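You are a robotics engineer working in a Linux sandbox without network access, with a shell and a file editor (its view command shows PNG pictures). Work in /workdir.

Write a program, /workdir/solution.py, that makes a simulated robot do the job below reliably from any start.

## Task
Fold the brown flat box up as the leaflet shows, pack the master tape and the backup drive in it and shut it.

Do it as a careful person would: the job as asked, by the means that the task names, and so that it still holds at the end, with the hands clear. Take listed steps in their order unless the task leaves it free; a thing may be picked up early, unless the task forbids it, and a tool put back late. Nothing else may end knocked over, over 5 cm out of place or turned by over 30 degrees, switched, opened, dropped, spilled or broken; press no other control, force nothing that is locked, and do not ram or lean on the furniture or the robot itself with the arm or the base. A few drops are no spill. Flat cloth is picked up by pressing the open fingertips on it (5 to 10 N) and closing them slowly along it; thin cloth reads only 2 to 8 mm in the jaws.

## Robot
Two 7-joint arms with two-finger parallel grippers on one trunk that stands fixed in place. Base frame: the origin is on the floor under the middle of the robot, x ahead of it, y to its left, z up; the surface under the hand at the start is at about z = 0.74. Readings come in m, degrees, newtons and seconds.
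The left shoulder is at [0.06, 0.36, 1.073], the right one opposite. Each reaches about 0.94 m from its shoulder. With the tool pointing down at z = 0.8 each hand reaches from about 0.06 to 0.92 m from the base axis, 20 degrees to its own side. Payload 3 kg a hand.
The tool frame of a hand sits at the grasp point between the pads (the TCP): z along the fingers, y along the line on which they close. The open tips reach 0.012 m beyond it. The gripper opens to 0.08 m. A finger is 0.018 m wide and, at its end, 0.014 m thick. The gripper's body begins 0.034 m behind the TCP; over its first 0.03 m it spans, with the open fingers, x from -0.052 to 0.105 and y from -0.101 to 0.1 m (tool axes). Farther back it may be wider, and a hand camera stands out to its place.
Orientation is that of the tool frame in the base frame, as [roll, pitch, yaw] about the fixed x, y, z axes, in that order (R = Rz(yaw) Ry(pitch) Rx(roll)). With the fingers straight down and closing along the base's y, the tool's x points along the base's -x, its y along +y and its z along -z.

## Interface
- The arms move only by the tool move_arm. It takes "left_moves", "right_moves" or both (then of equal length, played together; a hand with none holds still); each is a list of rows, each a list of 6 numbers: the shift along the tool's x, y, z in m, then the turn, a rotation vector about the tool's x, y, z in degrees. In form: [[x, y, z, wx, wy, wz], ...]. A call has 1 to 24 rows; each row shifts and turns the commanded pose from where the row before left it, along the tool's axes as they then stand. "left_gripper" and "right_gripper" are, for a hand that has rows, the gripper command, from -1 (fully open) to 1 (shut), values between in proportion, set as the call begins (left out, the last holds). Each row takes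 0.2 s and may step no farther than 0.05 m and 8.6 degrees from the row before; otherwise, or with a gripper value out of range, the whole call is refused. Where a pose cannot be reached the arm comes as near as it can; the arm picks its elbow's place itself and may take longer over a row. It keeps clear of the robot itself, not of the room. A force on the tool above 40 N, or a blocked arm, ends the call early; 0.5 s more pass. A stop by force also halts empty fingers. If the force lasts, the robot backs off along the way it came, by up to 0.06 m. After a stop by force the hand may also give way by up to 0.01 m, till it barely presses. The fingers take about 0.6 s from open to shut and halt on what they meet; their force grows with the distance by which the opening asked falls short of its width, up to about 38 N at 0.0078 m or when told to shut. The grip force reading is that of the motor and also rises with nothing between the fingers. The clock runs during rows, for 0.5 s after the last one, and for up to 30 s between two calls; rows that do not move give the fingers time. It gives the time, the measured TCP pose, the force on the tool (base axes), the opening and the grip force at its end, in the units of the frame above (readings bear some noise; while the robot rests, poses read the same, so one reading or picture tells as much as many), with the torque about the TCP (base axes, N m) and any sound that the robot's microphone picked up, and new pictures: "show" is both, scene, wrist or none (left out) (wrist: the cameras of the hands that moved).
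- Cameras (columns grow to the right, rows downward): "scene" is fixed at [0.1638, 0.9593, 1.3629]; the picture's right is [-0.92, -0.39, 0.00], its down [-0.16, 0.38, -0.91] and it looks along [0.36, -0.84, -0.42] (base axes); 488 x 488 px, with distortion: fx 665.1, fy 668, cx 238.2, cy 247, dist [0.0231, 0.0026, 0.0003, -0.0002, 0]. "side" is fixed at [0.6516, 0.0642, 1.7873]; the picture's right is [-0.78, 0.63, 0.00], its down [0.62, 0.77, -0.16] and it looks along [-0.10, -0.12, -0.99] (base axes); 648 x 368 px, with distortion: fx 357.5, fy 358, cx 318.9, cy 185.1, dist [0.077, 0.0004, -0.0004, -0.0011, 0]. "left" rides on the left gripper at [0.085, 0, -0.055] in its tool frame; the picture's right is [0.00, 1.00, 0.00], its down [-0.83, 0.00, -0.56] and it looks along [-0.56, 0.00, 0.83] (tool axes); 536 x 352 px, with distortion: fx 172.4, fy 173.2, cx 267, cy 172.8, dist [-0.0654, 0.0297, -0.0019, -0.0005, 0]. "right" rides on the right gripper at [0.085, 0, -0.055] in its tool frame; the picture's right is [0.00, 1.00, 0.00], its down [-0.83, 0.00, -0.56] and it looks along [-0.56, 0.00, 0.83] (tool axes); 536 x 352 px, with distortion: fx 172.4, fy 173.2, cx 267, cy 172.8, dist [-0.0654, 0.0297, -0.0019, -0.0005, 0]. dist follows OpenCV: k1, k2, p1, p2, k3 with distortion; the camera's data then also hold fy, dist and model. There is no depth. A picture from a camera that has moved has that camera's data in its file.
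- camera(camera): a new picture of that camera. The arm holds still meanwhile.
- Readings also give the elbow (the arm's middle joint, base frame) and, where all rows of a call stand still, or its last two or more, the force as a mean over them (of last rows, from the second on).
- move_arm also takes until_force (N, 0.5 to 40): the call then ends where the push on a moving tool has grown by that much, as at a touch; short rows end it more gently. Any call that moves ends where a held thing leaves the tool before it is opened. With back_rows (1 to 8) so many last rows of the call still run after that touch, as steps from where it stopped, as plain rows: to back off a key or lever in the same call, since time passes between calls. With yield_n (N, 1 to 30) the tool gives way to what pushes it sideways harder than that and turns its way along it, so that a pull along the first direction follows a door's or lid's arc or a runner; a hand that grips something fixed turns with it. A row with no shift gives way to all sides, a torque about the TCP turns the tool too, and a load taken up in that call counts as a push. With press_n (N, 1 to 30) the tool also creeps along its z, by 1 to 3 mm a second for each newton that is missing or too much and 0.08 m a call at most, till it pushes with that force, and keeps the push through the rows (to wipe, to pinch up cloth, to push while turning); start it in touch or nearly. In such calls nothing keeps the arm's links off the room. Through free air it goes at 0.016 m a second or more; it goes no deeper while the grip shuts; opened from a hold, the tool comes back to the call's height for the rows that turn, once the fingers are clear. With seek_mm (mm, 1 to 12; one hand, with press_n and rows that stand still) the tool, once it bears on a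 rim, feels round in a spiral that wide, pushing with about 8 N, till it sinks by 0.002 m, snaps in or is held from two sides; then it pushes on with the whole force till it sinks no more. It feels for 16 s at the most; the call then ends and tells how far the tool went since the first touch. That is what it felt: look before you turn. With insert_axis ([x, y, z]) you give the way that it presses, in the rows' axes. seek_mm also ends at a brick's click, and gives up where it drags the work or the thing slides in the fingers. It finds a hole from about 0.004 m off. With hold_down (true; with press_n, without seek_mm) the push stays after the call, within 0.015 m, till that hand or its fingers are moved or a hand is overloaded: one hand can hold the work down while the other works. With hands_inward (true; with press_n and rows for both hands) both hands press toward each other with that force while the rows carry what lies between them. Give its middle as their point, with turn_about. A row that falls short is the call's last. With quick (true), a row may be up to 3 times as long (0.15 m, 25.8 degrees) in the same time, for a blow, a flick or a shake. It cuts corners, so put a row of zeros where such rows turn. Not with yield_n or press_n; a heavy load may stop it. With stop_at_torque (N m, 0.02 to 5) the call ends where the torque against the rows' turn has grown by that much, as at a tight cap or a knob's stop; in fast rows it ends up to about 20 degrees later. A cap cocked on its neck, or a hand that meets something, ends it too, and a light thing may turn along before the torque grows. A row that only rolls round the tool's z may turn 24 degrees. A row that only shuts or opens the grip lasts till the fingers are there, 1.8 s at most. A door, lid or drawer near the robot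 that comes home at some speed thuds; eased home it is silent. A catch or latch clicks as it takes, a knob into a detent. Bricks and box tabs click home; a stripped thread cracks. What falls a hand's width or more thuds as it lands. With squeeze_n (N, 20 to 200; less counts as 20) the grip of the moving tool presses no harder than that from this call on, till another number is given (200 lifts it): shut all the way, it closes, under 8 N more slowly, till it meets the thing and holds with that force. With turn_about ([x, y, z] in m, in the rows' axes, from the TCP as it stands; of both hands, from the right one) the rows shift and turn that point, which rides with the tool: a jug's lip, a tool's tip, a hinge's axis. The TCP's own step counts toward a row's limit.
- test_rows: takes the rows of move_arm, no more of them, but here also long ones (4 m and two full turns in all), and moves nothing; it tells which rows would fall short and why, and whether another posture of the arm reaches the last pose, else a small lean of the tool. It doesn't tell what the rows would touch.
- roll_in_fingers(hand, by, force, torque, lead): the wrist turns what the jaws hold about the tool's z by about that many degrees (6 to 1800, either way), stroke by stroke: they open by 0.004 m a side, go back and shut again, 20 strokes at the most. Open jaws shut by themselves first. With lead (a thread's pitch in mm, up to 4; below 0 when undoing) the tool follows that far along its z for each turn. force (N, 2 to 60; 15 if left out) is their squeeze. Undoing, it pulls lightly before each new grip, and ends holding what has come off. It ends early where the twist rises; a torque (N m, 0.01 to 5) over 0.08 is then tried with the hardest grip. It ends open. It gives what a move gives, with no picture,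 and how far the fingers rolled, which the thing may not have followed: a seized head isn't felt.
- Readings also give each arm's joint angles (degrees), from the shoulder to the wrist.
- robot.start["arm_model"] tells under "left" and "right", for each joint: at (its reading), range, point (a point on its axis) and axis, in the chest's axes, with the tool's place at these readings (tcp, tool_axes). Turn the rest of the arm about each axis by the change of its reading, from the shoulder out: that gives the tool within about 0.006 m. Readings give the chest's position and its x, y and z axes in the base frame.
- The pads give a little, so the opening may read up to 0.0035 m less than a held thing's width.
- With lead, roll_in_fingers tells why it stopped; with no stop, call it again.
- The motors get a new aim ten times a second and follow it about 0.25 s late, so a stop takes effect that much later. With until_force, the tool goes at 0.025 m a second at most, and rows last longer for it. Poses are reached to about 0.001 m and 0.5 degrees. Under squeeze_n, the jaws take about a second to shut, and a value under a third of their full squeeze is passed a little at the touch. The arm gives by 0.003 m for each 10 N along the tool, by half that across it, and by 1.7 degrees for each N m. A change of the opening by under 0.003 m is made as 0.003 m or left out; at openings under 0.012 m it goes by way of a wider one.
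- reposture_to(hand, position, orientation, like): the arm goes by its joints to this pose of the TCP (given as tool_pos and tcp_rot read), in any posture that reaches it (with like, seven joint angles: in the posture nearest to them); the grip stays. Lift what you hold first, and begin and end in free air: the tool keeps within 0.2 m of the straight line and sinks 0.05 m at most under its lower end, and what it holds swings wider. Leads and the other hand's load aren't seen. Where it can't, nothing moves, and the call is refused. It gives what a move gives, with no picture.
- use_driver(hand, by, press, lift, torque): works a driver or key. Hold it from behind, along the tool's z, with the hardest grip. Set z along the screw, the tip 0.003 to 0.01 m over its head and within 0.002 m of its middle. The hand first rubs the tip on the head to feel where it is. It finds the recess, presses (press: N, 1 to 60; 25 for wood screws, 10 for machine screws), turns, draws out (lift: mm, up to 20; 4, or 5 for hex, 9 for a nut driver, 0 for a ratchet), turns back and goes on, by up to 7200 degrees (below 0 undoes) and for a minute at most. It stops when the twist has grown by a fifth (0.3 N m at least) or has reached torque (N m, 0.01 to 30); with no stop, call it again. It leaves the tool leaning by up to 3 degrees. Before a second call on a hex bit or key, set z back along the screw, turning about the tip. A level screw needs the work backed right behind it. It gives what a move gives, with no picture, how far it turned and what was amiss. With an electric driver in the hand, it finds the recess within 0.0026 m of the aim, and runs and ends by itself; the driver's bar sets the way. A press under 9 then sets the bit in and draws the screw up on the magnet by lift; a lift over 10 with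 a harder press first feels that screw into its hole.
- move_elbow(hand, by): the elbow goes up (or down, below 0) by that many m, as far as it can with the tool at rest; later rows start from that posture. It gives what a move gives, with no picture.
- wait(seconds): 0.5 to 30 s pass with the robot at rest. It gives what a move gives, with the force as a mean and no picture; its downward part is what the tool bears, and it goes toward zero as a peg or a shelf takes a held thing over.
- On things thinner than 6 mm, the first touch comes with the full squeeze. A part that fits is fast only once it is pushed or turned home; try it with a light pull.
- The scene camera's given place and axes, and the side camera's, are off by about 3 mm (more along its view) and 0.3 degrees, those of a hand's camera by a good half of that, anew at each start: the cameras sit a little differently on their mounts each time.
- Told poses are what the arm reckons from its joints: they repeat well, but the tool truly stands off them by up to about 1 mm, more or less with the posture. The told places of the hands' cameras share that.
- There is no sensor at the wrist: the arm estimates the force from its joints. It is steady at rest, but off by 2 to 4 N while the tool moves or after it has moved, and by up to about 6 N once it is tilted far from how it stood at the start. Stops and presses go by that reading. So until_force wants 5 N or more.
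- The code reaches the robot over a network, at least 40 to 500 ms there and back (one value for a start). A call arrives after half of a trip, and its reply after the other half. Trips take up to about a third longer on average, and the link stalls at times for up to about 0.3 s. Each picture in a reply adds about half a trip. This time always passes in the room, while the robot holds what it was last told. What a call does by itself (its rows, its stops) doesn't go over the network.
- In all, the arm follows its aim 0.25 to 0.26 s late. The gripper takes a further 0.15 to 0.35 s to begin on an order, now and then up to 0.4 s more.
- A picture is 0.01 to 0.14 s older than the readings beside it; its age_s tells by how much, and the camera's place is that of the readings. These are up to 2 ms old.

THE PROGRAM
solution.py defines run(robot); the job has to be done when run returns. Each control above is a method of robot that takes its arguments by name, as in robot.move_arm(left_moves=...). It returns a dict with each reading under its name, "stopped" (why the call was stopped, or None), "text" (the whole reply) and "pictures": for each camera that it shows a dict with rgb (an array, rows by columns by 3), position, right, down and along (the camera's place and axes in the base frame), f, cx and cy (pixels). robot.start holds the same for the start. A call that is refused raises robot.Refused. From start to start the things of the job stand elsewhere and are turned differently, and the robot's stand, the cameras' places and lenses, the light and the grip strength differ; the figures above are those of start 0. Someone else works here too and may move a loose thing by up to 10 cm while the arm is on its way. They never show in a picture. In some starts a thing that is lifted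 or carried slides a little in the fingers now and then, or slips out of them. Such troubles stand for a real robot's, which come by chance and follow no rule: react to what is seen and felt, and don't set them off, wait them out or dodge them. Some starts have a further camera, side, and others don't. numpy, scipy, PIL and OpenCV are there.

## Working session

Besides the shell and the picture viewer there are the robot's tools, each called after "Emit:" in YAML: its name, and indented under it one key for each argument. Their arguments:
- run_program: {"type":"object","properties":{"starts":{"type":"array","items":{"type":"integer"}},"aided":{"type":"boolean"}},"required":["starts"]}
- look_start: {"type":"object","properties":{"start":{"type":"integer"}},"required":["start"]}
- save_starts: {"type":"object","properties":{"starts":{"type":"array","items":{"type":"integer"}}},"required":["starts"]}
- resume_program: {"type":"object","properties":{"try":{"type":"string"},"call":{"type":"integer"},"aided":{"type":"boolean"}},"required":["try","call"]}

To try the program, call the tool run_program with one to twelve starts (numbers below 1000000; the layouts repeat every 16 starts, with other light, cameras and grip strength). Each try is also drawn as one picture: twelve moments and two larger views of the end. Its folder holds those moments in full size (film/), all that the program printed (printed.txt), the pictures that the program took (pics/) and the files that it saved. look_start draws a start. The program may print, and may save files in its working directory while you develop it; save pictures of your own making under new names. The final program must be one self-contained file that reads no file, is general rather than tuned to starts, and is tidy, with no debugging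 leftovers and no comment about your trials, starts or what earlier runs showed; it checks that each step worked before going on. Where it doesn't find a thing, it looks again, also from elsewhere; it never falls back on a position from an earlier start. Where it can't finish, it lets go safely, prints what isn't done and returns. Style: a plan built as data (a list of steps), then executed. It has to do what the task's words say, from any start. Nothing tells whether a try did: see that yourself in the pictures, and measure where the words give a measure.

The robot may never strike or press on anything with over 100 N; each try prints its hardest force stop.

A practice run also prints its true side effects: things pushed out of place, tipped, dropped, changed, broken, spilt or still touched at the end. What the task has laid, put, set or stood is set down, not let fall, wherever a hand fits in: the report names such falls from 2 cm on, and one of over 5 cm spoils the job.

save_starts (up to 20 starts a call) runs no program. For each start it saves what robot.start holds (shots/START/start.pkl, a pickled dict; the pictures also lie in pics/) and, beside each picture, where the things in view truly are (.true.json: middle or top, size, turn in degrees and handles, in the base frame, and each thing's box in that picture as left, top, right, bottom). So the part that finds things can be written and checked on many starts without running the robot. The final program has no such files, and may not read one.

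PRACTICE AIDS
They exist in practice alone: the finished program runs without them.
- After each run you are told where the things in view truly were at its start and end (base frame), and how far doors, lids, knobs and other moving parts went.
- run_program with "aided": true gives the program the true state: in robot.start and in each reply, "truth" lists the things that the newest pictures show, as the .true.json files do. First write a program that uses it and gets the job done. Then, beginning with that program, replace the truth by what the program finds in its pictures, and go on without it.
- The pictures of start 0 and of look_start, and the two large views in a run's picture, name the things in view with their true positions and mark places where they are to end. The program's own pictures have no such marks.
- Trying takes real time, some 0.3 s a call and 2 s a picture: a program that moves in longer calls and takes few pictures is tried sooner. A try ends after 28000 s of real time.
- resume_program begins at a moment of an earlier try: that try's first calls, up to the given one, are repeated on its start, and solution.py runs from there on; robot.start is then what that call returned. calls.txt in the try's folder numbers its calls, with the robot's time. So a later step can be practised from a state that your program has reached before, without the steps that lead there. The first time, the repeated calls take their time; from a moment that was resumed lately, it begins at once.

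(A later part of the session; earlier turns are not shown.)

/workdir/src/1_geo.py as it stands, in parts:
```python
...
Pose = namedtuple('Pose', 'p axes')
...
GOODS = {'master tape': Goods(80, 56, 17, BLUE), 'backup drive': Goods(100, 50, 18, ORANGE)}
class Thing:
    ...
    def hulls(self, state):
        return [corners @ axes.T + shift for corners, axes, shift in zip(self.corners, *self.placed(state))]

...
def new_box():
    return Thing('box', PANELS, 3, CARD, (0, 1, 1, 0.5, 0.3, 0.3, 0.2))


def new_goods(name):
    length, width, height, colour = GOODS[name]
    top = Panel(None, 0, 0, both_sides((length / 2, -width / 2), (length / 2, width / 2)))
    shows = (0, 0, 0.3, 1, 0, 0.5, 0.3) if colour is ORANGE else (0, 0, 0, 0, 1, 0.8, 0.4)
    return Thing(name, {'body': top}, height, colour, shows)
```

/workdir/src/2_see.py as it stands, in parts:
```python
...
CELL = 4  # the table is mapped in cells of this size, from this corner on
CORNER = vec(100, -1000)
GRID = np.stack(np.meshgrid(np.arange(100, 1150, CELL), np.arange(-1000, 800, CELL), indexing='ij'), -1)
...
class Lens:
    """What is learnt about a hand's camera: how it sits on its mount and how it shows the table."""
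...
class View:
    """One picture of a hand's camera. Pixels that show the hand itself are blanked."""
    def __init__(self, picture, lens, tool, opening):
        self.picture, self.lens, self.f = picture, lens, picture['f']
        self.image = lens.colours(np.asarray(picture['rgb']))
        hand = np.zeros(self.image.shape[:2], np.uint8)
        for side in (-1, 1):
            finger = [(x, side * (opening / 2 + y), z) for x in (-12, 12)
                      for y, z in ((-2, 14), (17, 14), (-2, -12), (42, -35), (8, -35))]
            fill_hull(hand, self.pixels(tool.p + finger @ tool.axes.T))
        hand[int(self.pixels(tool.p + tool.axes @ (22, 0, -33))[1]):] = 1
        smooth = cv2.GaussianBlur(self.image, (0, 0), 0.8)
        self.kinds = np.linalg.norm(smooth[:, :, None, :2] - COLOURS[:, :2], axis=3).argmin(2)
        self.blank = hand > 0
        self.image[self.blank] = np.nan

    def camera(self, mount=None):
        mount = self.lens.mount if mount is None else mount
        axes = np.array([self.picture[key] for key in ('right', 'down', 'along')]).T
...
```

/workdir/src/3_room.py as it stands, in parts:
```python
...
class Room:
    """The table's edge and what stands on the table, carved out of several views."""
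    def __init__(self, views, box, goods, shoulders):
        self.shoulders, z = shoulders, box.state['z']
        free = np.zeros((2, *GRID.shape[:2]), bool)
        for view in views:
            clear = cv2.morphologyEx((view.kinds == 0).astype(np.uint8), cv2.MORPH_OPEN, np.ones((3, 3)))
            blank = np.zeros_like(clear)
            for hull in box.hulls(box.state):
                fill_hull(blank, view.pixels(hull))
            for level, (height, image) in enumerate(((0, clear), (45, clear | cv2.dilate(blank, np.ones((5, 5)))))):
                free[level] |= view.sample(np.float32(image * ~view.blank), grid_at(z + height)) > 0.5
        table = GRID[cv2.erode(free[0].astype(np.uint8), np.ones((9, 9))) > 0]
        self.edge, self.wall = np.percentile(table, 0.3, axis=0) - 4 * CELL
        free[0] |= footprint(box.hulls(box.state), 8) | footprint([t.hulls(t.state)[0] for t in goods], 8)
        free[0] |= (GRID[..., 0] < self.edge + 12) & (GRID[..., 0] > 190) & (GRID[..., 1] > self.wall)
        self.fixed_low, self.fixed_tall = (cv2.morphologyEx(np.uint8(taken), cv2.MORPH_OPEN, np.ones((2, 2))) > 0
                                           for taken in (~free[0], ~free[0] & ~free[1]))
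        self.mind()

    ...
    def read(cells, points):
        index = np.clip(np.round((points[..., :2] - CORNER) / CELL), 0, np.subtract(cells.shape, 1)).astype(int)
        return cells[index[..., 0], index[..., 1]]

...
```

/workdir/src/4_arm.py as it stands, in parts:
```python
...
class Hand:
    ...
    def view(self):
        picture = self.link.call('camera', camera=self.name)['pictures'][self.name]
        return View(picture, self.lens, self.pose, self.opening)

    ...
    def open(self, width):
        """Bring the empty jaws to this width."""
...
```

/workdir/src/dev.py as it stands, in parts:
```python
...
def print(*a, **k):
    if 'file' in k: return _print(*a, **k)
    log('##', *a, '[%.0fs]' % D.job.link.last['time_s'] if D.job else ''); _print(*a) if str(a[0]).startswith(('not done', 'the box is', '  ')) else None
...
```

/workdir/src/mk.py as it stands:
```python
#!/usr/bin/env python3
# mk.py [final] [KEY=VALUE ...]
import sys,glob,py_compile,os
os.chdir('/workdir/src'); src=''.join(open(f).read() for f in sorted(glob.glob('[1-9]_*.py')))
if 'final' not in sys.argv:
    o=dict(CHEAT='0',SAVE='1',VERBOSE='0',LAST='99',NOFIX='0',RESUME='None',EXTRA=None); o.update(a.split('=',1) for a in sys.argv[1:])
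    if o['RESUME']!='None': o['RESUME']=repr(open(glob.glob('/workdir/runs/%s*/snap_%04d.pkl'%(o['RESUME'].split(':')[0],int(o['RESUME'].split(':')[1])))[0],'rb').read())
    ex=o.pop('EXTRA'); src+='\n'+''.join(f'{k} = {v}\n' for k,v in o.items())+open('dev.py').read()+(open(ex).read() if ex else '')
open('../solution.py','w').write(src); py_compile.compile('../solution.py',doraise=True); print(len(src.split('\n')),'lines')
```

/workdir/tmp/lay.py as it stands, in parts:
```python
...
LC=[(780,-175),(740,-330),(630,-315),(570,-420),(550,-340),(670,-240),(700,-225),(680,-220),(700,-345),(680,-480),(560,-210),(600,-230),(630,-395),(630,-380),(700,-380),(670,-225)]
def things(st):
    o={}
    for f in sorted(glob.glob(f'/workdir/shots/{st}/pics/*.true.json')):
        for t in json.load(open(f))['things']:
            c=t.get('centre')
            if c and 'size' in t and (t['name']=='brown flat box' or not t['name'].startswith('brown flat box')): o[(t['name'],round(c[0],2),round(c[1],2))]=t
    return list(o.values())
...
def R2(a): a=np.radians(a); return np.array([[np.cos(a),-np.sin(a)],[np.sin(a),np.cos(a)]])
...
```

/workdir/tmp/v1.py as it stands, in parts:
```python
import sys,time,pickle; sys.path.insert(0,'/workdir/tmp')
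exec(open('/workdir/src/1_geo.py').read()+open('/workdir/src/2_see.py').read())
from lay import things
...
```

```bash
cd /workdir; ls runs | tail -5; ls runs/061_start0 runs/061_start9; cat runs/061_start0/log.txt; cat runs/061_start9/log.txt; cat tmp/cat.py; cat tmp/lay.py
```

```text
058_start0
059_start0
060_start0
061_start0
061_start9
runs/061_start0:
calls.txt
film
film.png
log.txt
look_0010_bac.pkl
look_0010_box.pkl
look_0010_mas.pkl
look_0014_box.pkl
pics
printed.txt
snap_0000.pkl
snap_0010.pkl
snap_0019.pkl
solution.py

runs/061_start9:
calls.txt
film
film.png
log.txt
look_0010_bac.pkl
look_0010_box.pkl
look_0010_mas.pkl
look_0013_box.pkl
pics
printed.txt
snap_0000.pkl
snap_0010.pkl
snap_0017.pkl
solution.py
0 ## look over the table [0s]
3   fly left [ 350.  230. 1122.] [-109.   56.  144.  149.  -29.   83.   53.] [  33.  590. 1304.]
4   fly right [ 350. -230. 1122.] [-121.   51.  153.  150.  -21.   78.   45.] [  -9.9 -549.  1330.1]
7   fly left [ 620.  240. 1092.] [-65.  36.  92. 109. -37.  76. -52.] [ 211.9  492.  1330. ]
8   fly right [ 620. -200. 1092.] [-58.  36.  89. 106. -37.  76. -49.] [ 229.  -474.7 1327.9]
10   see box 4 [577. -62. -84.] q0.67 err [-0.7 -3.9  0.4]  
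10   see master 4 [588. 159. -60.] q0.67 err [ 0.5 -3.9 -1.1]  
10   see backup 4 [ 759.  180. -106.] q0.83 err [ 0.  -3.1  0. ]  
10   -> look over the table OK
10   room edge 400 wall -688 z 737.3
10 ## feel the height of the table [18s]
11   fly left [ 480.   340.  1059.3] [-112.   42.  122.  141.  -38.   70.  -57.] [  56.2  553.  1336.2]
12   fly right [ 617.5  -57.4 1047.3] [-30.  38.  73.  99. -38.  72.  46.] [ 284.9 -400.1 1306.1]
14   see box 1 [579. -60. -84.] q0.68 err [ 0.6 -2.3  0.5]  
19   -> feel the height of the table OK
19   z 740.7
19 ## choose where to fold [37s]
19   place [578.6 -60.3 -83.5] [-9.  -5.  99.  33.2] -> [570. -30. -85.] [20.6 23.  99.  54.9] [21. 21. 21. 21. 21.]
19   -> choose where to fold OK
19 ## the box is done [37s]
19 real 29s
0 ## look over the table [0s]
3   fly left [ 350.  230. 1122.] [-109.   56.  144.  148.  -29.   83.   54.] [  32.9  589.9 1303.9]
4   fly right [ 350. -230. 1122.] [-121.   50.  153.  150.  -21.   78.   45.] [ -11.  -547.9 1331. ]
7   fly left [ 620.  240. 1092.] [-65.  36.  92. 108. -38.  76. -52.] [ 214.   491.1 1329. ]
8   fly right [ 620. -200. 1092.] [-58.  36.  89. 107. -37.  76. -49.] [ 229.1 -475.  1328.3]
10   see box 4 [ 508. -149.  153.] q0.74 err [-0.4  0.1  0. ]  
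10   see master 4 [329.  53. -42.] q0.76 err [-1.4 -1.   1. ]  
10   see backup 4 [625.  67. -98.] q0.83 err [-1.5 -0.7 -0.9]  
10   -> look over the table OK
10   room edge 256 wall -868 z 739.5
10 ## feel the height of the table [21s]
11   fly left [ 480.   340.  1061.5] [-112.   42.  122.  140.  -37.   70.  -58.] [  56.1  554.2 1336.1]
12   fly right [ 489.5 -184.5  869.5] [-60.  40.  78. 140. -59.  48.  -0.] [ 239.9 -508.  1302.1]
13   see box 1 [ 507. -150.  153.] q0.72 err [-0.6 -1.5  0.1]  
17   -> feel the height of the table OK
17   z 740.4
17 ## choose where to fold [39s]
17   place [ 507.4 -150.5  153.1] [ 78.2  75.7  99.  -16.1] -> [ 506. -150.  -90.] [35.  31.  99.  27.7] [31. 31. 31. 31. 31.]
17   -> choose where to fold OK
17 ## the box is done [39s]
17 real 31s
import sys,cv2,numpy as np
n=int(sys.argv[1]); sc=float(sys.argv[2]); ims=[]
for f in sys.argv[3:]:
    im=cv2.imread(f)
    im=cv2.resize(im,None,fx=sc,fy=sc,interpolation=cv2.INTER_CUBIC); cv2.putText(im,f.split('/')[-1][:-4],(3,14),0,0.5,(0,255,255),1); ims.append(im)
H=max(i.shape[0] for i in ims);W=max(i.shape[1] for i in ims)
M=np.zeros((H*((len(ims)+n-1)//n),W*n,3),np.uint8)
for k,im in enumerate(ims): M[k//n*H:k//n*H+im.shape[0],k%n*W:k%n*W+im.shape[1]]=im
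cv2.imwrite('/workdir/tmp/a.png',M)
import json,glob,numpy as np,cv2,pickle
EDGE=[410,260,305,260,255,305,355,355,360,260,255,305,255,260,360,310]
LC=[(780,-175),(740,-330),(630,-315),(570,-420),(550,-340),(670,-240),(700,-225),(680,-220),(700,-345),(680,-480),(560,-210),(600,-230),(630,-395),(630,-380),(700,-380),(670,-225)]
def things(st):
    o={}
    for f in sorted(glob.glob(f'/workdir/shots/{st}/pics/*.true.json')):
        for t in json.load(open(f))['things']:
            c=t.get('centre')
            if c and 'size' in t and (t['name']=='brown flat box' or not t['name'].startswith('brown flat box')): o[(t['name'],round(c[0],2),round(c[1],2))]=t
    return list(o.values())
half=[(0,-169),(64,-169),(82,-166),(86,-119),(89,-128),(127,-128),(129.5,-73),(129.5,73),(127,122),(86,120),(100,135),(116,161),(116,245),(82,257),(66,296.5),(0,296.5)]
OUT=np.array(half+[(-x,y) for x,y in half[::-1]])
def R2(a): a=np.radians(a); return np.array([[np.cos(a),-np.sin(a)],[np.sin(a),np.cos(a)]])
if __name__=='__main__':
    ims=[]; s=3.2
    for st in range(16):
        im=np.full((270,400,3),255,np.uint8)
        px=lambda P:np.c_[(600-P[:,1])/s,(1020-P[:,0])/s].round().astype(np.int32)
        cv2.polylines(im,[px(np.array([[EDGE[st],600],[EDGE[st],-680],[EDGE[st]+590,-680],[EDGE[st]+590,600]]))],True,(0,150,0))
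        c=np.array(LC[st]); cv2.polylines(im,[px(np.array([c,c+420*np.array([-.22,-.975])]))],False,(0,0,0),2)
        for t in things(st):
            c=np.array(t['centre'][:2])*1000; R=R2(t.get('yaw',0)); a,b=np.array(t['size'][:2])*500
            if t['name']=='brown flat box': cv2.polylines(im,[px(c+OUT@R.T)],True,(0,90,160))
            col={'master tape':(200,0,0),'backup drive':(0,120,255),'brown flat box':(0,90,160)}.get(t['name'],(120,120,120))
            cv2.polylines(im,[px(c+np.array([[a,b],[a,-b],[-a,-b],[-a,b]])@R.T)],True,col,1+(t['name'][0] in 'mb' and len(t['name'])<13))
            if st<2 or t['size'][2]>.025: print(st,t['name'],t['centre'],t['size']) if t['size'][2]>.025 else None
        for x in range(200,1001,100):
            for y in range(-600,601,100): cv2.circle(im,tuple(px(np.array([[x,y]]))[0]),2 if (x,y)==(500,0) else 0,(255,0,255),-1)
        cv2.putText(im,str(st),(5,20),0,0.7,(0,0,255),2); ims.append(im)
    cv2.imwrite('tmp/a.png',np.vstack([np.hstack(ims[i:i+4]) for i in range(0,16,4)]))
```

```bash
cd /workdir; cat > tmp/maps.py <<'E'
import sys,glob,pickle,numpy as np,cv2
sys.path.insert(0,'/workdir/tmp')
src=''.join(open(f).read() for f in sorted(glob.glob('/workdir/src/[1-9]_*.py'))); exec(src)
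import lay
un = lambda b: np.unpackbits(b)[:GRID[..., 0].size].reshape(GRID.shape[:2]) > 0
def draw(f):
    S=pickle.load(open(f,'rb')); st=int(f.split('start')[1].split('/')[0])%16
    im=np.full((*GRID.shape[:2],3),255,np.uint8)
    if S['lane'] is not None: im[un(S['lane'])]=(220,255,220)
    im[un(S['room']['fixed_low'])]=(170,170,170); im[un(S['room']['fixed_tall'])]=(90,90,90)
    px=lambda P:((np.array(P)[:,1::-1]-CORNER[::-1])/CELL).round().astype(np.int32)
    b=new_box()
    for h in b.hulls(S['box']): cv2.polylines(im,[cv2.convexHull(px(h))],True,(0,90,160))
    for k,s in S['goods'].items(): cv2.polylines(im,[cv2.convexHull(px(new_goods(k).hulls(s)[0]))],True,(255,0,0) if k[0]=='m' else (0,120,255),2)
    for t in lay.things(st):
        if t['name'] in ('brown flat box','master tape','backup drive'): continue
        c=np.array(t['centre'][:2])*1000; R=lay.R2(t.get('yaw',0)); a,bb=np.array(t['size'][:2])*500
        cv2.polylines(im,[px(c+np.array([[a,bb],[a,-bb],[-a,-bb],[-a,bb]])@R.T)],True,(255,0,255))
    cv2.line(im,*map(tuple,px([[S['room']['edge'],-1000],[S['room']['edge'],800]])),(0,150,0))
    cv2.line(im,*map(tuple,px([[100,S['room']['wall']],[1150,S['room']['wall']]])),(0,150,0))
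    c=np.array(lay.LC[st]); cv2.polylines(im,[px(np.array([c,c+420*np.array([-.22,-.975])]))],False,(0,0,255),1)
    im=np.ascontiguousarray(im[::-1,::-1]); cv2.putText(im,str(st),(5,20),0,0.7,(0,0,255),2); return im
if __name__=='__main__':
    ims=[draw(f if f.endswith('pkl') else sorted(glob.glob(f+'/snap*'))[-1]) for f in sys.argv[2:]]; n=int(sys.argv[1]); ims+=[ims[0]*0]*(-len(ims)%n)
    cv2.imwrite('/workdir/tmp/a.png',np.vstack([np.hstack(ims[i:i+n]) for i in range(0,len(ims),n)]))
E
python3 tmp/maps.py 2 runs/061_start0 runs/061_start9
```

```text
(no output)
```

View /workdir/tmp/a.png

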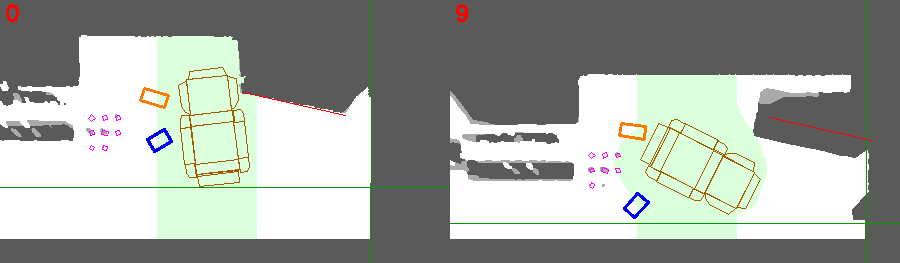

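```bash
cd /workdir; ls runs/061_start9/pics | head; python3 tmp/cat.py 2 1.3 $(ls runs/061_start9/pics/*.png | grep -v 000_ | head -4); python3 - <<'E'
import sys; sys.path.insert(0,'tmp'); import lay
for t in lay.things(9): print(t['name'],t['centre'],t['size'])
E
```

```text
000_left.json
000_left.png
000_right.json
000_right.png
000_scene.json
000_scene.png
000_side.json
000_side.png
007_left.json
007_left.png
brown flat box [0.508, -0.149, 0.741] [0.173, 0.153, 0.003]
master tape [0.33, 0.054, 0.748] [0.08, 0.056, 0.017]
backup drive [0.626, 0.068, 0.749] [0.1, 0.05, 0.018]
green strip knob [0.528, 0.23, 0.749] [0.017, 0.017, 0.019]
white strip knob [0.528, 0.178, 0.749] [0.017, 0.017, 0.019]
yellow key cap [0.528, 0.126, 0.747] [0.015, 0.015, 0.015]
red key cap [0.468, 0.23, 0.747] [0.015, 0.015, 0.015]
orange fader cap [0.468, 0.178, 0.748] [0.024, 0.016, 0.016]
brown strip knob [0.468, 0.126, 0.749] [0.017, 0.017, 0.019]
brown strip knob [0.408, 0.23, 0.749] [0.017, 0.017, 0.019]
```

View /workdir/tmp/a.png

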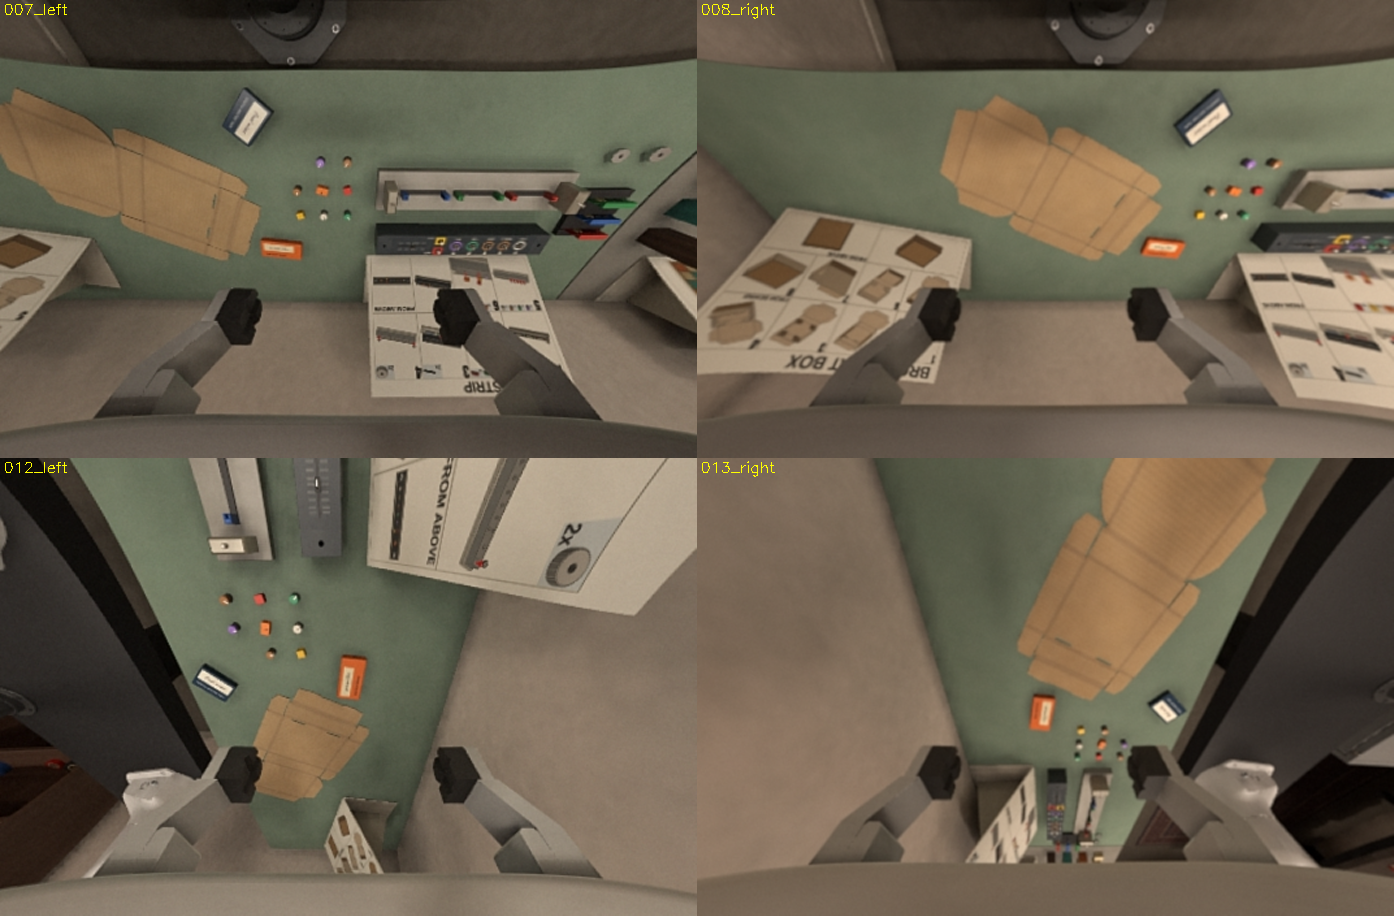

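```bash
cd /workdir; python3 - <<'E'
import re
p='src/2_see.py'; s=open(p).read()
s=s.replace("""        self.blank = hand > 0
        self.image[self.blank] = np.nan
""","""        self.blank = hand > 0
        speck = abs(smooth[..., 2] - cv2.medianBlur(smooth[..., 2].copy(), 5)) > 0.06
        self.bare = (np.linalg.norm(smooth[..., :2], axis=2) < 0.09) & ~speck & ~self.blank
        self.image[self.blank] = np.nan
""")
open(p,'w').write(s)
p='src/3_room.py'; s=open(p).read()
s=s.replace("clear = cv2.morphologyEx((view.kinds == 0).astype(np.uint8), cv2.MORPH_OPEN, np.ones((3, 3)))","clear = cv2.erode(np.uint8(view.bare), np.ones((3, 3)))")
open(p,'w').write(s)
E
cat > tmp/reroom.py <<'E'
import sys; sys.path.insert(0,'/workdir/tmp')
from maps import *
def views_of(L):
    vs=[]
    for (pic,tool,op),mount,tc in L['views']:
        l=Lens(); l.mount=mount; l.table_colour=tc
        vs.append(View({**pic,'rgb':cv2.imdecode(pic['rgb'],1)},l,Pose(*tool),op))
    return vs
def reroom(d):
    snaps=sorted(glob.glob(d+'/snap*')); S=pickle.load(open(snaps[1],'rb')); 
    L=pickle.load(open(d+'/look_%04d_box.pkl'%S['n'],'rb')); vs=views_of(L)
    box=new_box(); box.state=S['box']; goods={k:new_goods(k) for k in GOODS}
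    for k in goods: goods[k].state=S['goods'][k]
    r=Room(vs,box,goods.values(),S['room']['shoulders']); return S,r,box,goods,vs
if __name__=='__main__':
    ims=[]
    for d in sys.argv[2:]:
        S,r,box,goods,vs=reroom(d); S['room'].update(edge=r.edge,wall=r.wall,fixed_low=np.packbits(r.fixed_low),fixed_tall=np.packbits(r.fixed_tall))
        f='/workdir/tmp/start%s/s.pkl'%d.split('start')[1]; import os; os.makedirs(os.path.dirname(f),exist_ok=True); pickle.dump(S,open(f,'wb')); ims.append(draw(f)); print(d,r.edge,r.wall)
    n=int(sys.argv[1]); ims+=[ims[0]*0]*(-len(ims)%n)
    cv2.imwrite('/workdir/tmp/a.png',np.vstack([np.hstack(ims[i:i+n]) for i in range(0,len(ims),n)]))
E
python3 tmp/reroom.py 2 runs/061_start0 runs/061_start9; cd src; ./mk.py LAST=2
```

```text
runs/061_start0 404.0 -676.0
runs/061_start9 260.0 -864.0
1617 lines
```

View /workdir/tmp/a.png

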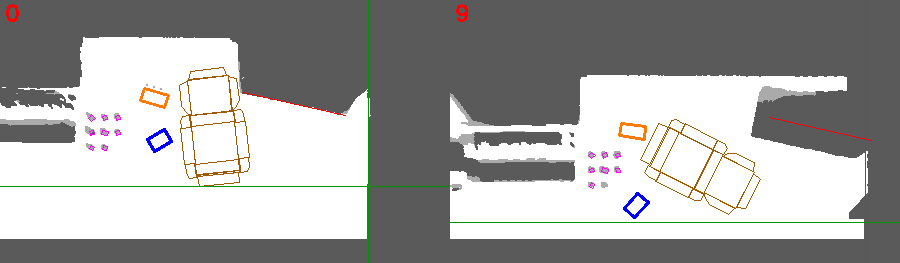

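Emit:
run_program:
  starts: [1,2,3,4,5,6,7,8,10,11,12,13]
  aided: true

```text
start 1: the program ran to its end; ended at 38 s after 19 calls; force stops 0; side effects: none; picture: runs/062_start1/film.png
truly, at the start (base frame, m): brown flat box middle [0.517, -0.051, 0.741], turned -124.0 degrees; master tape middle [0.708, 0.113, 0.748], turned 129.0 degrees; brown flat box inside top [0.519, -0.052, 0.743], turned -124.0 degrees; backup drive middle [0.48, 0.165, 0.749], turned -7.0 degrees; brown flat box right lid wing middle [0.622, -0.241, 0.741], turned to 0.0 degrees (shut 90.0, open 0.0); brown flat box right back ear middle [0.537, -0.195, 0.741], turned to 0.0 degrees (shut 90.0, open 0.0); brown flat box lid middle [0.675, -0.159, 0.741], turned to 0.0 degrees (shut 90.0, open 0.0); brown flat box back wall middle [0.598, -0.106, 0.741], turned to -0.0 degrees (shut 90.0, open 0.0); brown flat box right side middle [0.456, -0.14, 0.741], turned to 0.0 degrees (shut 90.0, open 0.0); brown flat box lid flap middle [0.748, -0.208, 0.741], turned to 0.0 degrees (shut 90.0, open 0.0); green strip knob middle [0.528, 0.33, 0.749], turned -45.0 degrees; white strip knob middle [0.528, 0.278, 0.749], turned -65.0 degrees; red key cap middle [0.468, 0.33, 0.747], turned -78.0 degrees; yellow key cap middle [0.528, 0.226, 0.747], turned -78.0 degrees; orange fader cap middle [0.468, 0.278, 0.748], turned -105.0 degrees; brown flat box left lid wing middle [0.733, -0.079, 0.741], turned to 0.0 degrees (shut 90.0, open 0.0)
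truly, at the end (base frame, m): brown flat box middle [0.518, -0.052, 0.741], turned -124.0 degrees; master tape middle [0.708, 0.113, 0.748], turned 129.0 degrees; brown flat box inside top [0.519, -0.053, 0.743], turned -124.0 degrees; backup drive middle [0.48, 0.165, 0.749], turned -7.0 degrees; brown flat box back wall middle [0.599, -0.107, 0.742], turned to 0.0 degrees (shut 90.0, open 0.0); brown flat box right side middle [0.457, -0.141, 0.742], turned to 0.0 degrees (shut 90.0, open 0.0); brown flat box left side middle [0.578, 0.038, 0.742], turned to 0.0 degrees (shut 90.0, open 0.0); brown flat box right back ear middle [0.538, -0.196, 0.742], turned to 0.0 degrees (shut 90.0, open 0.0); brown flat box left back ear middle [0.659, -0.017, 0.742], turned to 0.0 degrees (shut 90.0, open 0.0); brown flat box front wall middle [0.436, 0.004, 0.741], turned to -0.0 degrees (shut 90.0, open 0.0); brown flat box lid middle [0.676, -0.159, 0.742], turned to -0.0 degrees (shut 90.0, open 0.0); brown flat box wall top middle [0.416, 0.018, 0.741], turned to -0.0 degrees (shut 90.0, open 0.0); brown flat box right front ear middle [0.374, -0.084, 0.742], turned to -0.0 degrees (shut 90.0, open 0.0); brown flat box left front ear middle [0.495, 0.094, 0.742], turned to -0.0 degrees (shut 90.0, open 0.0); brown flat box right lid wing middle [0.623, -0.242, 0.742], turned to 0.0 degrees (shut 90.0, open 0.0); brown flat box left lid wing middle [0.733, -0.08, 0.742], turned to 0.0 degrees (shut 90.0, open 0.0)
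truly, parts that move: brown flat box right lid wing turns from 90 (shut) to 0 (open) degrees: 0 at the start, 0 to 0 on the way, 0 at the end; brown flat box right back ear turns from 90 (shut) to 0 (open) degrees: 0 at the start, 0 to 0 on the way, 0 at the end; brown flat box lid turns from 90 (shut) to 0 (open) degrees: 0 at the start, 0 to 0 on the way, -0 at the end; brown flat box back wall turns from 90 (shut) to 0 (open) degrees: -0 at the start, -0 to -0 on the way, 0 at the end; brown flat box right side turns from 90 (shut) to 0 (open) degrees: 0 at the start, 0 to 0 on the way, 0 at the end; brown flat box lid flap turns from 90 (shut) to 0 (open) degrees: 0 at the start, 0 to 0 on the way, 0 at the end; brown flat box left lid wing turns from 90 (shut) to 0 (open) degrees: 0 at the start, 0 to 0 on the way, 0 at the end; brown flat box left back ear turns from 90 (shut) to 0 (open) degrees: 0 at the start, 0 to 0 on the way, 0 at the end
the box is done

start 2: the program ran to its end; ended at 47 s after 20 calls; force stops 0; side effects: none; picture: runs/062_start2/film.png
truly, at the start (base frame, m): brown flat box middle [0.469, -0.132, 0.741], turned -87.0 degrees; master tape middle [0.426, 0.209, 0.748], turned 96.0 degrees; brown flat box inside top [0.47, -0.132, 0.743], turned -87.0 degrees; backup drive middle [0.634, 0.104, 0.749], turned -165.0 degrees; yellow key cap middle [0.578, 0.226, 0.747], turned -78.0 degrees; brown strip knob middle [0.518, 0.226, 0.749], turned -80.0 degrees; white strip knob middle [0.578, 0.278, 0.749], turned -65.0 degrees; orange fader cap middle [0.518, 0.278, 0.748], turned -105.0 degrees; green strip knob middle [0.578, 0.33, 0.749], turned -45.0 degrees; red key cap middle [0.518, 0.33,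 0.747], turned -78.0 degrees; purple strip knob middle [0.458, 0.278, 0.749], turned -110.0 degrees; brown flat box right lid wing middle [0.667, -0.221, 0.741], turned to 0.0 degrees (shut 90.0, open 0.0); brown flat box right back ear middle [0.571, -0.236, 0.741], turned to 0.0 degrees (shut 90.0, open 0.0); brown strip knob middle [0.458, 0.33, 0.749], turned -125.0 degrees; brown flat box lid middle [0.66, -0.123, 0.741], turned to 0.0 degrees (shut 90.0, open 0.0); brown flat box back wall middle [0.567, -0.128, 0.741], turned to -0.0 degrees (shut 90.0, open 0.0)
truly, at the end (base frame, m): brown flat box middle [0.469, -0.133, 0.741], turned -87.0 degrees; master tape middle [0.426, 0.209, 0.748], turned 96.0 degrees; brown flat box inside top [0.47, -0.133, 0.743], turned -87.0 degrees; backup drive middle [0.634, 0.104, 0.749], turned -165.0 degrees; brown flat box back wall middle [0.567, -0.128, 0.742], turned to 0.0 degrees (shut 90.0, open 0.0); brown flat box left side middle [0.464, -0.025, 0.742], turned to 0.0 degrees (shut 90.0, open 0.0); brown flat box right side middle [0.474, -0.241, 0.742], turned to 0.0 degrees (shut 90.0, open 0.0); brown flat box left back ear middle [0.561, -0.021, 0.742], turned to 0.0 degrees (shut 90.0, open 0.0); brown flat box right back ear middle [0.571, -0.236, 0.742], turned to 0.0 degrees (shut 90.0, open 0.0); brown flat box front wall middle [0.37, -0.138, 0.741], turned to -0.0 degrees (shut 90.0, open 0.0); brown flat box lid middle [0.66, -0.124, 0.742], turned to -0.0 degrees (shut 90.0, open 0.0); brown flat box wall top middle [0.346, -0.139, 0.741], turned to -0.0 degrees (shut 90.0, open 0.0); brown flat box left lid wing middle [0.658, -0.026, 0.742], turned to -0.0 degrees (shut 90.0, open 0.0); brown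 flat box right lid wing middle [0.667, -0.222, 0.742], turned to 0.0 degrees (shut 90.0, open 0.0); brown flat box left front ear middle [0.363, -0.03, 0.742], turned to -0.0 degrees (shut 90.0, open 0.0); brown flat box right front ear middle [0.373, -0.245, 0.742], turned to -0.0 degrees (shut 90.0, open 0.0)
truly, parts that move: brown flat box right lid wing turns from 90 (shut) to 0 (open) degrees: 0 at the start, 0 to 0 on the way, 0 at the end; brown flat box right back ear turns from 90 (shut) to 0 (open) degrees: 0 at the start, 0 to 0 on the way, 0 at the end; brown flat box lid turns from 90 (shut) to 0 (open) degrees: 0 at the start, 0 to 0 on the way, -0 at the end; brown flat box back wall turns from 90 (shut) to 0 (open) degrees: -0 at the start, -0 to -0 on the way, 0 at the end; brown flat box lid flap turns from 90 (shut) to 0 (open) degrees: 0 at the start, 0 to 0 on the way, 0 at the end; brown flat box right side turns from 90 (shut) to 0 (open) degrees: 0 at the start, 0 to 0 on the way, 0 at the end; brown flat box left lid wing turns from 90 (shut) to 0 (open) degrees: 0 at the start, 0 to 0 on the way, -0 at the end; brown flat box left back ear turns from 90 (shut) to 0 (open) degrees: 0 at the start, 0 to 0 on the way, 0 at the end
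the box is done

start 3: the program ran to its end; ended at 37 s after 18 calls; force stops 0; side effects: none; picture: runs/062_start3/film.png
truly, at the start (base frame, m): brown flat box middle [0.509, -0.211, 0.741], turned -103.0 degrees; master tape middle [0.421, 0.037, 0.748], turned -40.0 degrees; brown flat box inside top [0.511, -0.212, 0.743], turned -103.0 degrees; backup drive middle [0.578, 0.004, 0.749], turned -110.0 degrees; brown strip knob middle [0.468, 0.126, 0.749], turned -80.0 degrees; yellow key cap middle [0.528, 0.126, 0.747], turned -78.0 degrees; orange fader cap middle [0.468, 0.178, 0.748], turned -105.0 degrees; white strip knob middle [0.528, 0.178, 0.749], turned -65.0 degrees; purple strip knob middle [0.408, 0.178, 0.749], turned -110.0 degrees; red key cap middle [0.468, 0.23, 0.747], turned -78.0 degrees; green strip knob middle [0.528, 0.23, 0.749], turned -45.0 degrees; brown strip knob middle [0.408, 0.23, 0.749], turned -125.0 degrees; brown flat box right side middle [0.486, -0.317, 0.741], turned to 0.0 degrees (shut 90.0, open 0.0); brown flat box right back ear middle [0.581, -0.338, 0.741], turned to 0.0 degrees (shut 90.0, open 0.0); brown flat box left front ear middle [0.435, -0.084, 0.741], turned to -0.0 degrees (shut 90.0, open 0.0); brown flat box left side middle [0.533, -0.106, 0.741], turned to 0.0 degrees (shut 90.0, open 0.0)
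truly, at the end (base frame, m): brown flat box middle [0.51, -0.211, 0.741], turned -103.0 degrees; master tape middle [0.421, 0.037, 0.748], turned -40.0 degrees; brown flat box inside top [0.511, -0.212, 0.743], turned -103.0 degrees; backup drive middle [0.578, 0.004, 0.749], turned -110.0 degrees; brown flat box back wall middle [0.605, -0.233, 0.742], turned to 0.0 degrees (shut 90.0, open 0.0); brown flat box right side middle [0.486, -0.317, 0.742], turned to 0.0 degrees (shut 90.0, open 0.0); brown flat box right back ear middle [0.581, -0.338, 0.742], turned to 0.0 degrees (shut 90.0, open 0.0); brown flat box left side middle [0.534, -0.106, 0.742], turned to 0.0 degrees (shut 90.0, open 0.0); brown flat box left back ear middle [0.629, -0.128, 0.742], turned to 0.0 degrees (shut 90.0, open 0.0); brown flat box front wall middle [0.414, -0.189, 0.741], turned to -0.0 degrees (shut 90.0, open 0.0); brown flat box lid middle [0.696, -0.254, 0.742], turned to -0.0 degrees (shut 90.0, open 0.0); brown flat box wall top middle [0.389, -0.184, 0.741], turned to -0.0 degrees (shut 90.0, open 0.0); brown flat box right front ear middle [0.388, -0.294, 0.742], turned to -0.0 degrees (shut 90.0, open 0.0); brown flat box right lid wing middle [0.677, -0.35, 0.742], turned to 0.0 degrees (shut 90.0, open 0.0); brown flat box left front ear middle [0.436, -0.084, 0.742], turned to -0.0 degrees (shut 90.0, open 0.0); brown flat box left lid wing middle [0.721, -0.158, 0.742], turned to 0.0 degrees (shut 90.0, open 0.0)
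truly, parts that move: brown flat box right side turns from 90 (shut) to 0 (open) degrees: 0 at the start, 0 to 0 on the way, 0 at the end; brown flat box right back ear turns from 90 (shut) to 0 (open) degrees: 0 at the start, 0 to 0 on the way, 0 at the end; brown flat box left front ear turns from 90 (shut) to 0 (open) degrees: -0 at the start, -0 to -0 on the way, -0 at the end; brown flat box left side turns from 90 (shut) to 0 (open) degrees: 0 at the start, 0 to 0 on the way, 0 at the end; brown flat box right front ear turns from 90 (shut) to 0 (open) degrees: -0 at the start, -0 to -0 on the way, -0 at the end; brown flat box back wall turns from 90 (shut) to 0 (open) degrees: -0 at the start, -0 to -0 on the way, 0 at the end; brown flat box right lid wing turns from 90 (shut) to 0 (open) degrees: 0 at the start, 0 to 0 on the way, 0 at the end; brown flat box front wall turns from 90 (shut) to 0 (open) degrees: -0 at the start, -0 to -0 on the way, -0 at the end
the box is done

start 4: the program ran to its end; ended at 44 s after 19 calls; force stops 0; side effects: none; picture: runs/062_start4/film.png
truly, at the start (base frame, m): brown flat box middle [0.399, -0.129, 0.741], turned -87.0 degrees; master tape middle [0.345, 0.124, 0.748], turned 133.0 degrees; brown flat box inside top [0.401, -0.129, 0.743], turned -87.0 degrees; backup drive middle [0.634, 0.172, 0.749], turned -158.0 degrees; white strip knob middle [0.528, 0.278, 0.749], turned -65.0 degrees; yellow key cap middle [0.528, 0.226, 0.747], turned -78.0 degrees; green strip knob middle [0.528, 0.33, 0.749], turned -45.0 degrees; brown strip knob middle [0.468, 0.226, 0.749], turned -80.0 degrees; orange fader cap middle [0.468, 0.278, 0.748], turned -105.0 degrees; brown flat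 box right back ear middle [0.503, -0.231, 0.741], turned to 0.0 degrees (shut 90.0, open 0.0); red key cap middle [0.468, 0.33, 0.747], turned -78.0 degrees; brown flat box right lid wing middle [0.598, -0.216, 0.741], turned to 0.0 degrees (shut 90.0, open 0.0); brown flat box back wall middle [0.497, -0.123, 0.741], turned to -0.0 degrees (shut 90.0, open 0.0); purple strip knob middle [0.408, 0.278, 0.749], turned -110.0 degrees; brown flat box lid middle [0.59, -0.118, 0.741], turned to 0.0 degrees (shut 90.0, open 0.0); brown strip knob middle [0.408, 0.33, 0.749], turned -125.0 degrees
truly, at the end (base frame, m): brown flat box middle [0.399, -0.129, 0.741], turned -87.0 degrees; master tape middle [0.345, 0.124, 0.748], turned 133.0 degrees; brown flat box inside top [0.401, -0.129, 0.743], turned -87.0 degrees; backup drive middle [0.634, 0.172, 0.749], turned -158.0 degrees; brown flat box back wall middle [0.498, -0.123, 0.741], turned to 0.0 degrees (shut 90.0, open 0.0); brown flat box right side middle [0.405, -0.237, 0.742], turned to 0.0 degrees (shut 90.0, open 0.0); brown flat box left side middle [0.393, -0.021, 0.742], turned to 0.0 degrees (shut 90.0, open 0.0); brown flat box right back ear middle [0.503, -0.231, 0.742], turned to 0.0 degrees (shut 90.0, open 0.0); brown flat box left back ear middle [0.491, -0.016, 0.742], turned to 0.0 degrees (shut 90.0, open 0.0); brown flat box front wall middle [0.301, -0.134, 0.741], turned to -0.0 degrees (shut 90.0, open 0.0); brown flat box lid middle [0.59, -0.118, 0.741], turned to -0.0 degrees (shut 90.0, open 0.0); brown flat box wall top middle [0.276, -0.136, 0.741], turned to -0.0 degrees (shut 90.0, open 0.0); brown flat box right front ear middle [0.305, -0.242, 0.742], turned to -0.0 degrees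 (shut 90.0, open 0.0); brown flat box left front ear middle [0.293, -0.027, 0.742], turned to -0.0 degrees (shut 90.0, open 0.0); brown flat box right lid wing middle [0.599, -0.216, 0.741], turned to 0.0 degrees (shut 90.0, open 0.0); brown flat box left lid wing middle [0.588, -0.02, 0.741], turned to 0.0 degrees (shut 90.0, open 0.0)
truly, parts that move: brown flat box right back ear turns from 90 (shut) to 0 (open) degrees: 0 at the start, 0 to 0 on the way, 0 at the end; brown flat box right lid wing turns from 90 (shut) to 0 (open) degrees: 0 at the start, 0 to 0 on the way, 0 at the end; brown flat box back wall turns from 90 (shut) to 0 (open) degrees: -0 at the start, -0 to -0 on the way, 0 at the end; brown flat box lid turns from 90 (shut) to 0 (open) degrees: 0 at the start, 0 to 0 on the way, -0 at the end; brown flat box right side turns from 90 (shut) to 0 (open) degrees: 0 at the start, 0 to 0 on the way, 0 at the end; brown flat box lid flap turns from 90 (shut) to 0 (open) degrees: 0 at the start, 0 to 0 on the way, 0 at the end; brown flat box left back ear turns from 90 (shut) to 0 (open) degrees: 0 at the start, 0 to 0 on the way, 0 at the end; brown flat box left lid wing turns from 90 (shut) to 0 (open) degrees: 0 at the start, 0 to 0 on the way, 0 at the end
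the box is done

start 5: the program ran to its end; ended at 243 s after 112 calls; force stops 0; side effects: none; picture: runs/062_start5/film.png
truly, at the start (base frame, m): brown flat box middle [0.533, -0.095, 0.741], turned -93.0 degrees; master tape middle [0.445, 0.182, 0.748], turned 120.0 degrees; brown flat box inside top [0.534, -0.095, 0.743], turned -93.0 degrees; backup drive middle [0.591, 0.129, 0.749], turned 99.0 degrees; brown strip knob middle [0.518, 0.276, 0.749], turned -80.0 degrees; yellow key cap middle [0.578, 0.276, 0.747], turned -78.0 degrees; orange fader cap middle [0.518, 0.328, 0.748], turned -105.0 degrees; purple strip knob middle [0.458, 0.328, 0.749], turned -110.0 degrees; white strip knob middle [0.578, 0.328, 0.749], turned -65.0 degrees; red key cap middle [0.518, 0.38, 0.747], turned -78.0 degrees; brown strip knob middle [0.458, 0.38, 0.749], turned -125.0 degrees; brown flat box right side middle [0.528, -0.203, 0.741], turned to 0.0 degrees (shut 90.0, open 0.0); green strip knob middle [0.578, 0.38, 0.749], turned -45.0 degrees; brown flat box right front ear middle [0.427, -0.198, 0.741], turned to -0.0 degrees (shut 90.0, open 0.0); brown flat box right back ear middle [0.625, -0.207, 0.741], turned to 0.0 degrees (shut 90.0, open 0.0); brown flat box front wall middle [0.434, -0.09, 0.741], turned to -0.0 degrees (shut 90.0, open 0.0)
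truly, at the end (base frame, m): brown flat box middle [0.533, -0.095, 0.741], turned -93.0 degrees; master tape middle [0.445, 0.182, 0.748], turned 120.0 degrees; brown flat box inside top [0.534, -0.095, 0.743], turned -93.0 degrees; backup drive middle [0.591, 0.129, 0.749], turned 99.0 degrees; brown flat box back wall middle [0.631, -0.099, 0.741], turned to 0.0 degrees (shut 90.0, open 0.0); brown flat box right side middle [0.528, -0.203, 0.742], turned to 0.0 degrees (shut 90.0, open 0.0); brown flat box left side middle [0.537, 0.014, 0.742], turned to 0.0 degrees (shut 90.0, open 0.0); brown flat box right back ear middle [0.625, -0.207, 0.742], turned to 0.0 degrees (shut 90.0, open 0.0); brown flat box left back ear middle [0.635, 0.009, 0.742], turned to 0.0 degrees (shut 90.0, open 0.0); brown flat box front wall middle [0.434, -0.09, 0.741], turned to -0.0 degrees (shut 90.0, open 0.0); brown flat box lid middle [0.724, -0.103, 0.741], turned to -0.0 degrees (shut 90.0, open 0.0); brown flat box wall top middle [0.409, -0.089, 0.741], turned to -0.0 degrees (shut 90.0, open 0.0); brown flat box right front ear middle [0.427, -0.198, 0.742], turned to -0.0 degrees (shut 90.0, open 0.0); brown flat box right lid wing middle [0.722, -0.201, 0.741], turned to -0.0 degrees (shut 90.0, open 0.0); brown flat box left front ear middle [0.437, 0.018, 0.742], turned to -0.0 degrees (shut 90.0, open 0.0); brown flat box left lid wing middle [0.731, -0.005, 0.741], turned to 0.0 degrees (shut 90.0, open 0.0)
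truly, parts that move: brown flat box right side turns from 90 (shut) to 0 (open) degrees: 0 at the start, 0 to 0 on the way, 0 at the end; brown flat box right front ear turns from 90 (shut) to 0 (open) degrees: -0 at the start, -0 to -0 on the way, -0 at the end; brown flat box right back ear turns from 90 (shut) to 0 (open) degrees: 0 at the start, 0 to 0 on the way, 0 at the end; brown flat box front wall turns from 90 (shut) to 0 (open) degrees: -0 at the start, -0 to -0 on the way, -0 at the end; brown flat box back wall turns from 90 (shut) to 0 (open) degrees: -0 at the start, -0 to -0 on the way, 0 at the end; brown flat box wall top turns from 90 (shut) to 0 (open) degrees: -0 at the start, -0 to -0 on the way, -0 at the end; brown flat box inner wall turns from 90 (shut) to 0 (open) degrees: 0 at the start, 0 to 0 on the way, 0 at the end; brown flat box left side turns from 90 (shut) to 0 (open) degrees: 0 at the start, 0 to 0 on the way, 0 at the end
  the box does not stay where it is
  the box does not stay where it is
the box is done

start 6: the program ran to its end; ended at 47 s after 18 calls; force stops 0; side effects: none; picture: runs/062_start6/film.png
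truly, at the start (base frame, m): brown flat box middle [0.502, -0.024, 0.741], turned -88.0 degrees; master tape middle [0.464, 0.205, 0.748], turned -174.0 degrees; brown flat box inside top [0.504, -0.024, 0.743], turned -88.0 degrees; backup drive middle [0.598, 0.25, 0.749], turned 88.0 degrees; brown strip knob middle [0.568, 0.326, 0.749], turned -80.0 degrees; purple strip knob middle [0.508, 0.378, 0.749], turned -110.0 degrees; orange fader cap middle [0.568, 0.378, 0.748], turned -105.0 degrees; yellow key cap middle [0.628, 0.326, 0.747], turned -78.0 degrees; white strip knob middle [0.628, 0.378, 0.749], turned -65.0 degrees; brown strip knob middle [0.508, 0.43, 0.749], turned -125.0 degrees; red key cap middle [0.568, 0.43, 0.747], turned -78.0 degrees; brown flat box right lid wing middle [0.699, -0.117, 0.741], turned to 0.0 degrees (shut 90.0, open 0.0); brown flat box right back ear middle [0.603, -0.129, 0.741], turned to 0.0 degrees (shut 90.0, open 0.0); green strip knob middle [0.628, 0.43, 0.749], turned -45.0 degrees; brown flat box lid middle [0.693, -0.019, 0.741], turned to 0.0 degrees (shut 90.0, open 0.0); brown flat box back wall middle [0.6, -0.021, 0.741], turned to -0.0 degrees (shut 90.0, open 0.0)
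truly, at the end (base frame, m): brown flat box middle [0.502, -0.024, 0.741], turned -88.0 degrees; master tape middle [0.464, 0.205, 0.748], turned -174.0 degrees; brown flat box inside top [0.504, -0.024, 0.743], turned -88.0 degrees; backup drive middle [0.598, 0.25, 0.749], turned 88.0 degrees; brown flat box back wall middle [0.6, -0.021, 0.742], turned to 0.0 degrees (shut 90.0, open 0.0); brown flat box right side middle [0.505, -0.132, 0.742], turned to 0.0 degrees (shut 90.0, open 0.0); brown flat box left side middle [0.499, 0.084, 0.742], turned to 0.0 degrees (shut 90.0, open 0.0); brown flat box right back ear middle [0.603, -0.129, 0.742], turned to 0.0 degrees (shut 90.0, open 0.0); brown flat box left back ear middle [0.597, 0.086, 0.742], turned to 0.0 degrees (shut 90.0, open 0.0); brown flat box front wall middle [0.404, -0.027, 0.741], turned to -0.0 degrees (shut 90.0, open 0.0); brown flat box lid middle [0.693, -0.019, 0.742], turned to -0.0 degrees (shut 90.0, open 0.0); brown flat box wall top middle [0.379, -0.028, 0.741], turned to -0.0 degrees (shut 90.0, open 0.0); brown flat box right front ear middle [0.405, -0.135, 0.742], turned to -0.0 degrees (shut 90.0, open 0.0); brown flat box left front ear middle [0.399, 0.081, 0.742], turned to -0.0 degrees (shut 90.0, open 0.0); brown flat box right lid wing middle [0.699, -0.117, 0.742], turned to 0.0 degrees (shut 90.0, open 0.0); brown flat box left lid wing middle [0.693, 0.08, 0.742], turned to 0.0 degrees (shut 90.0, open 0.0)
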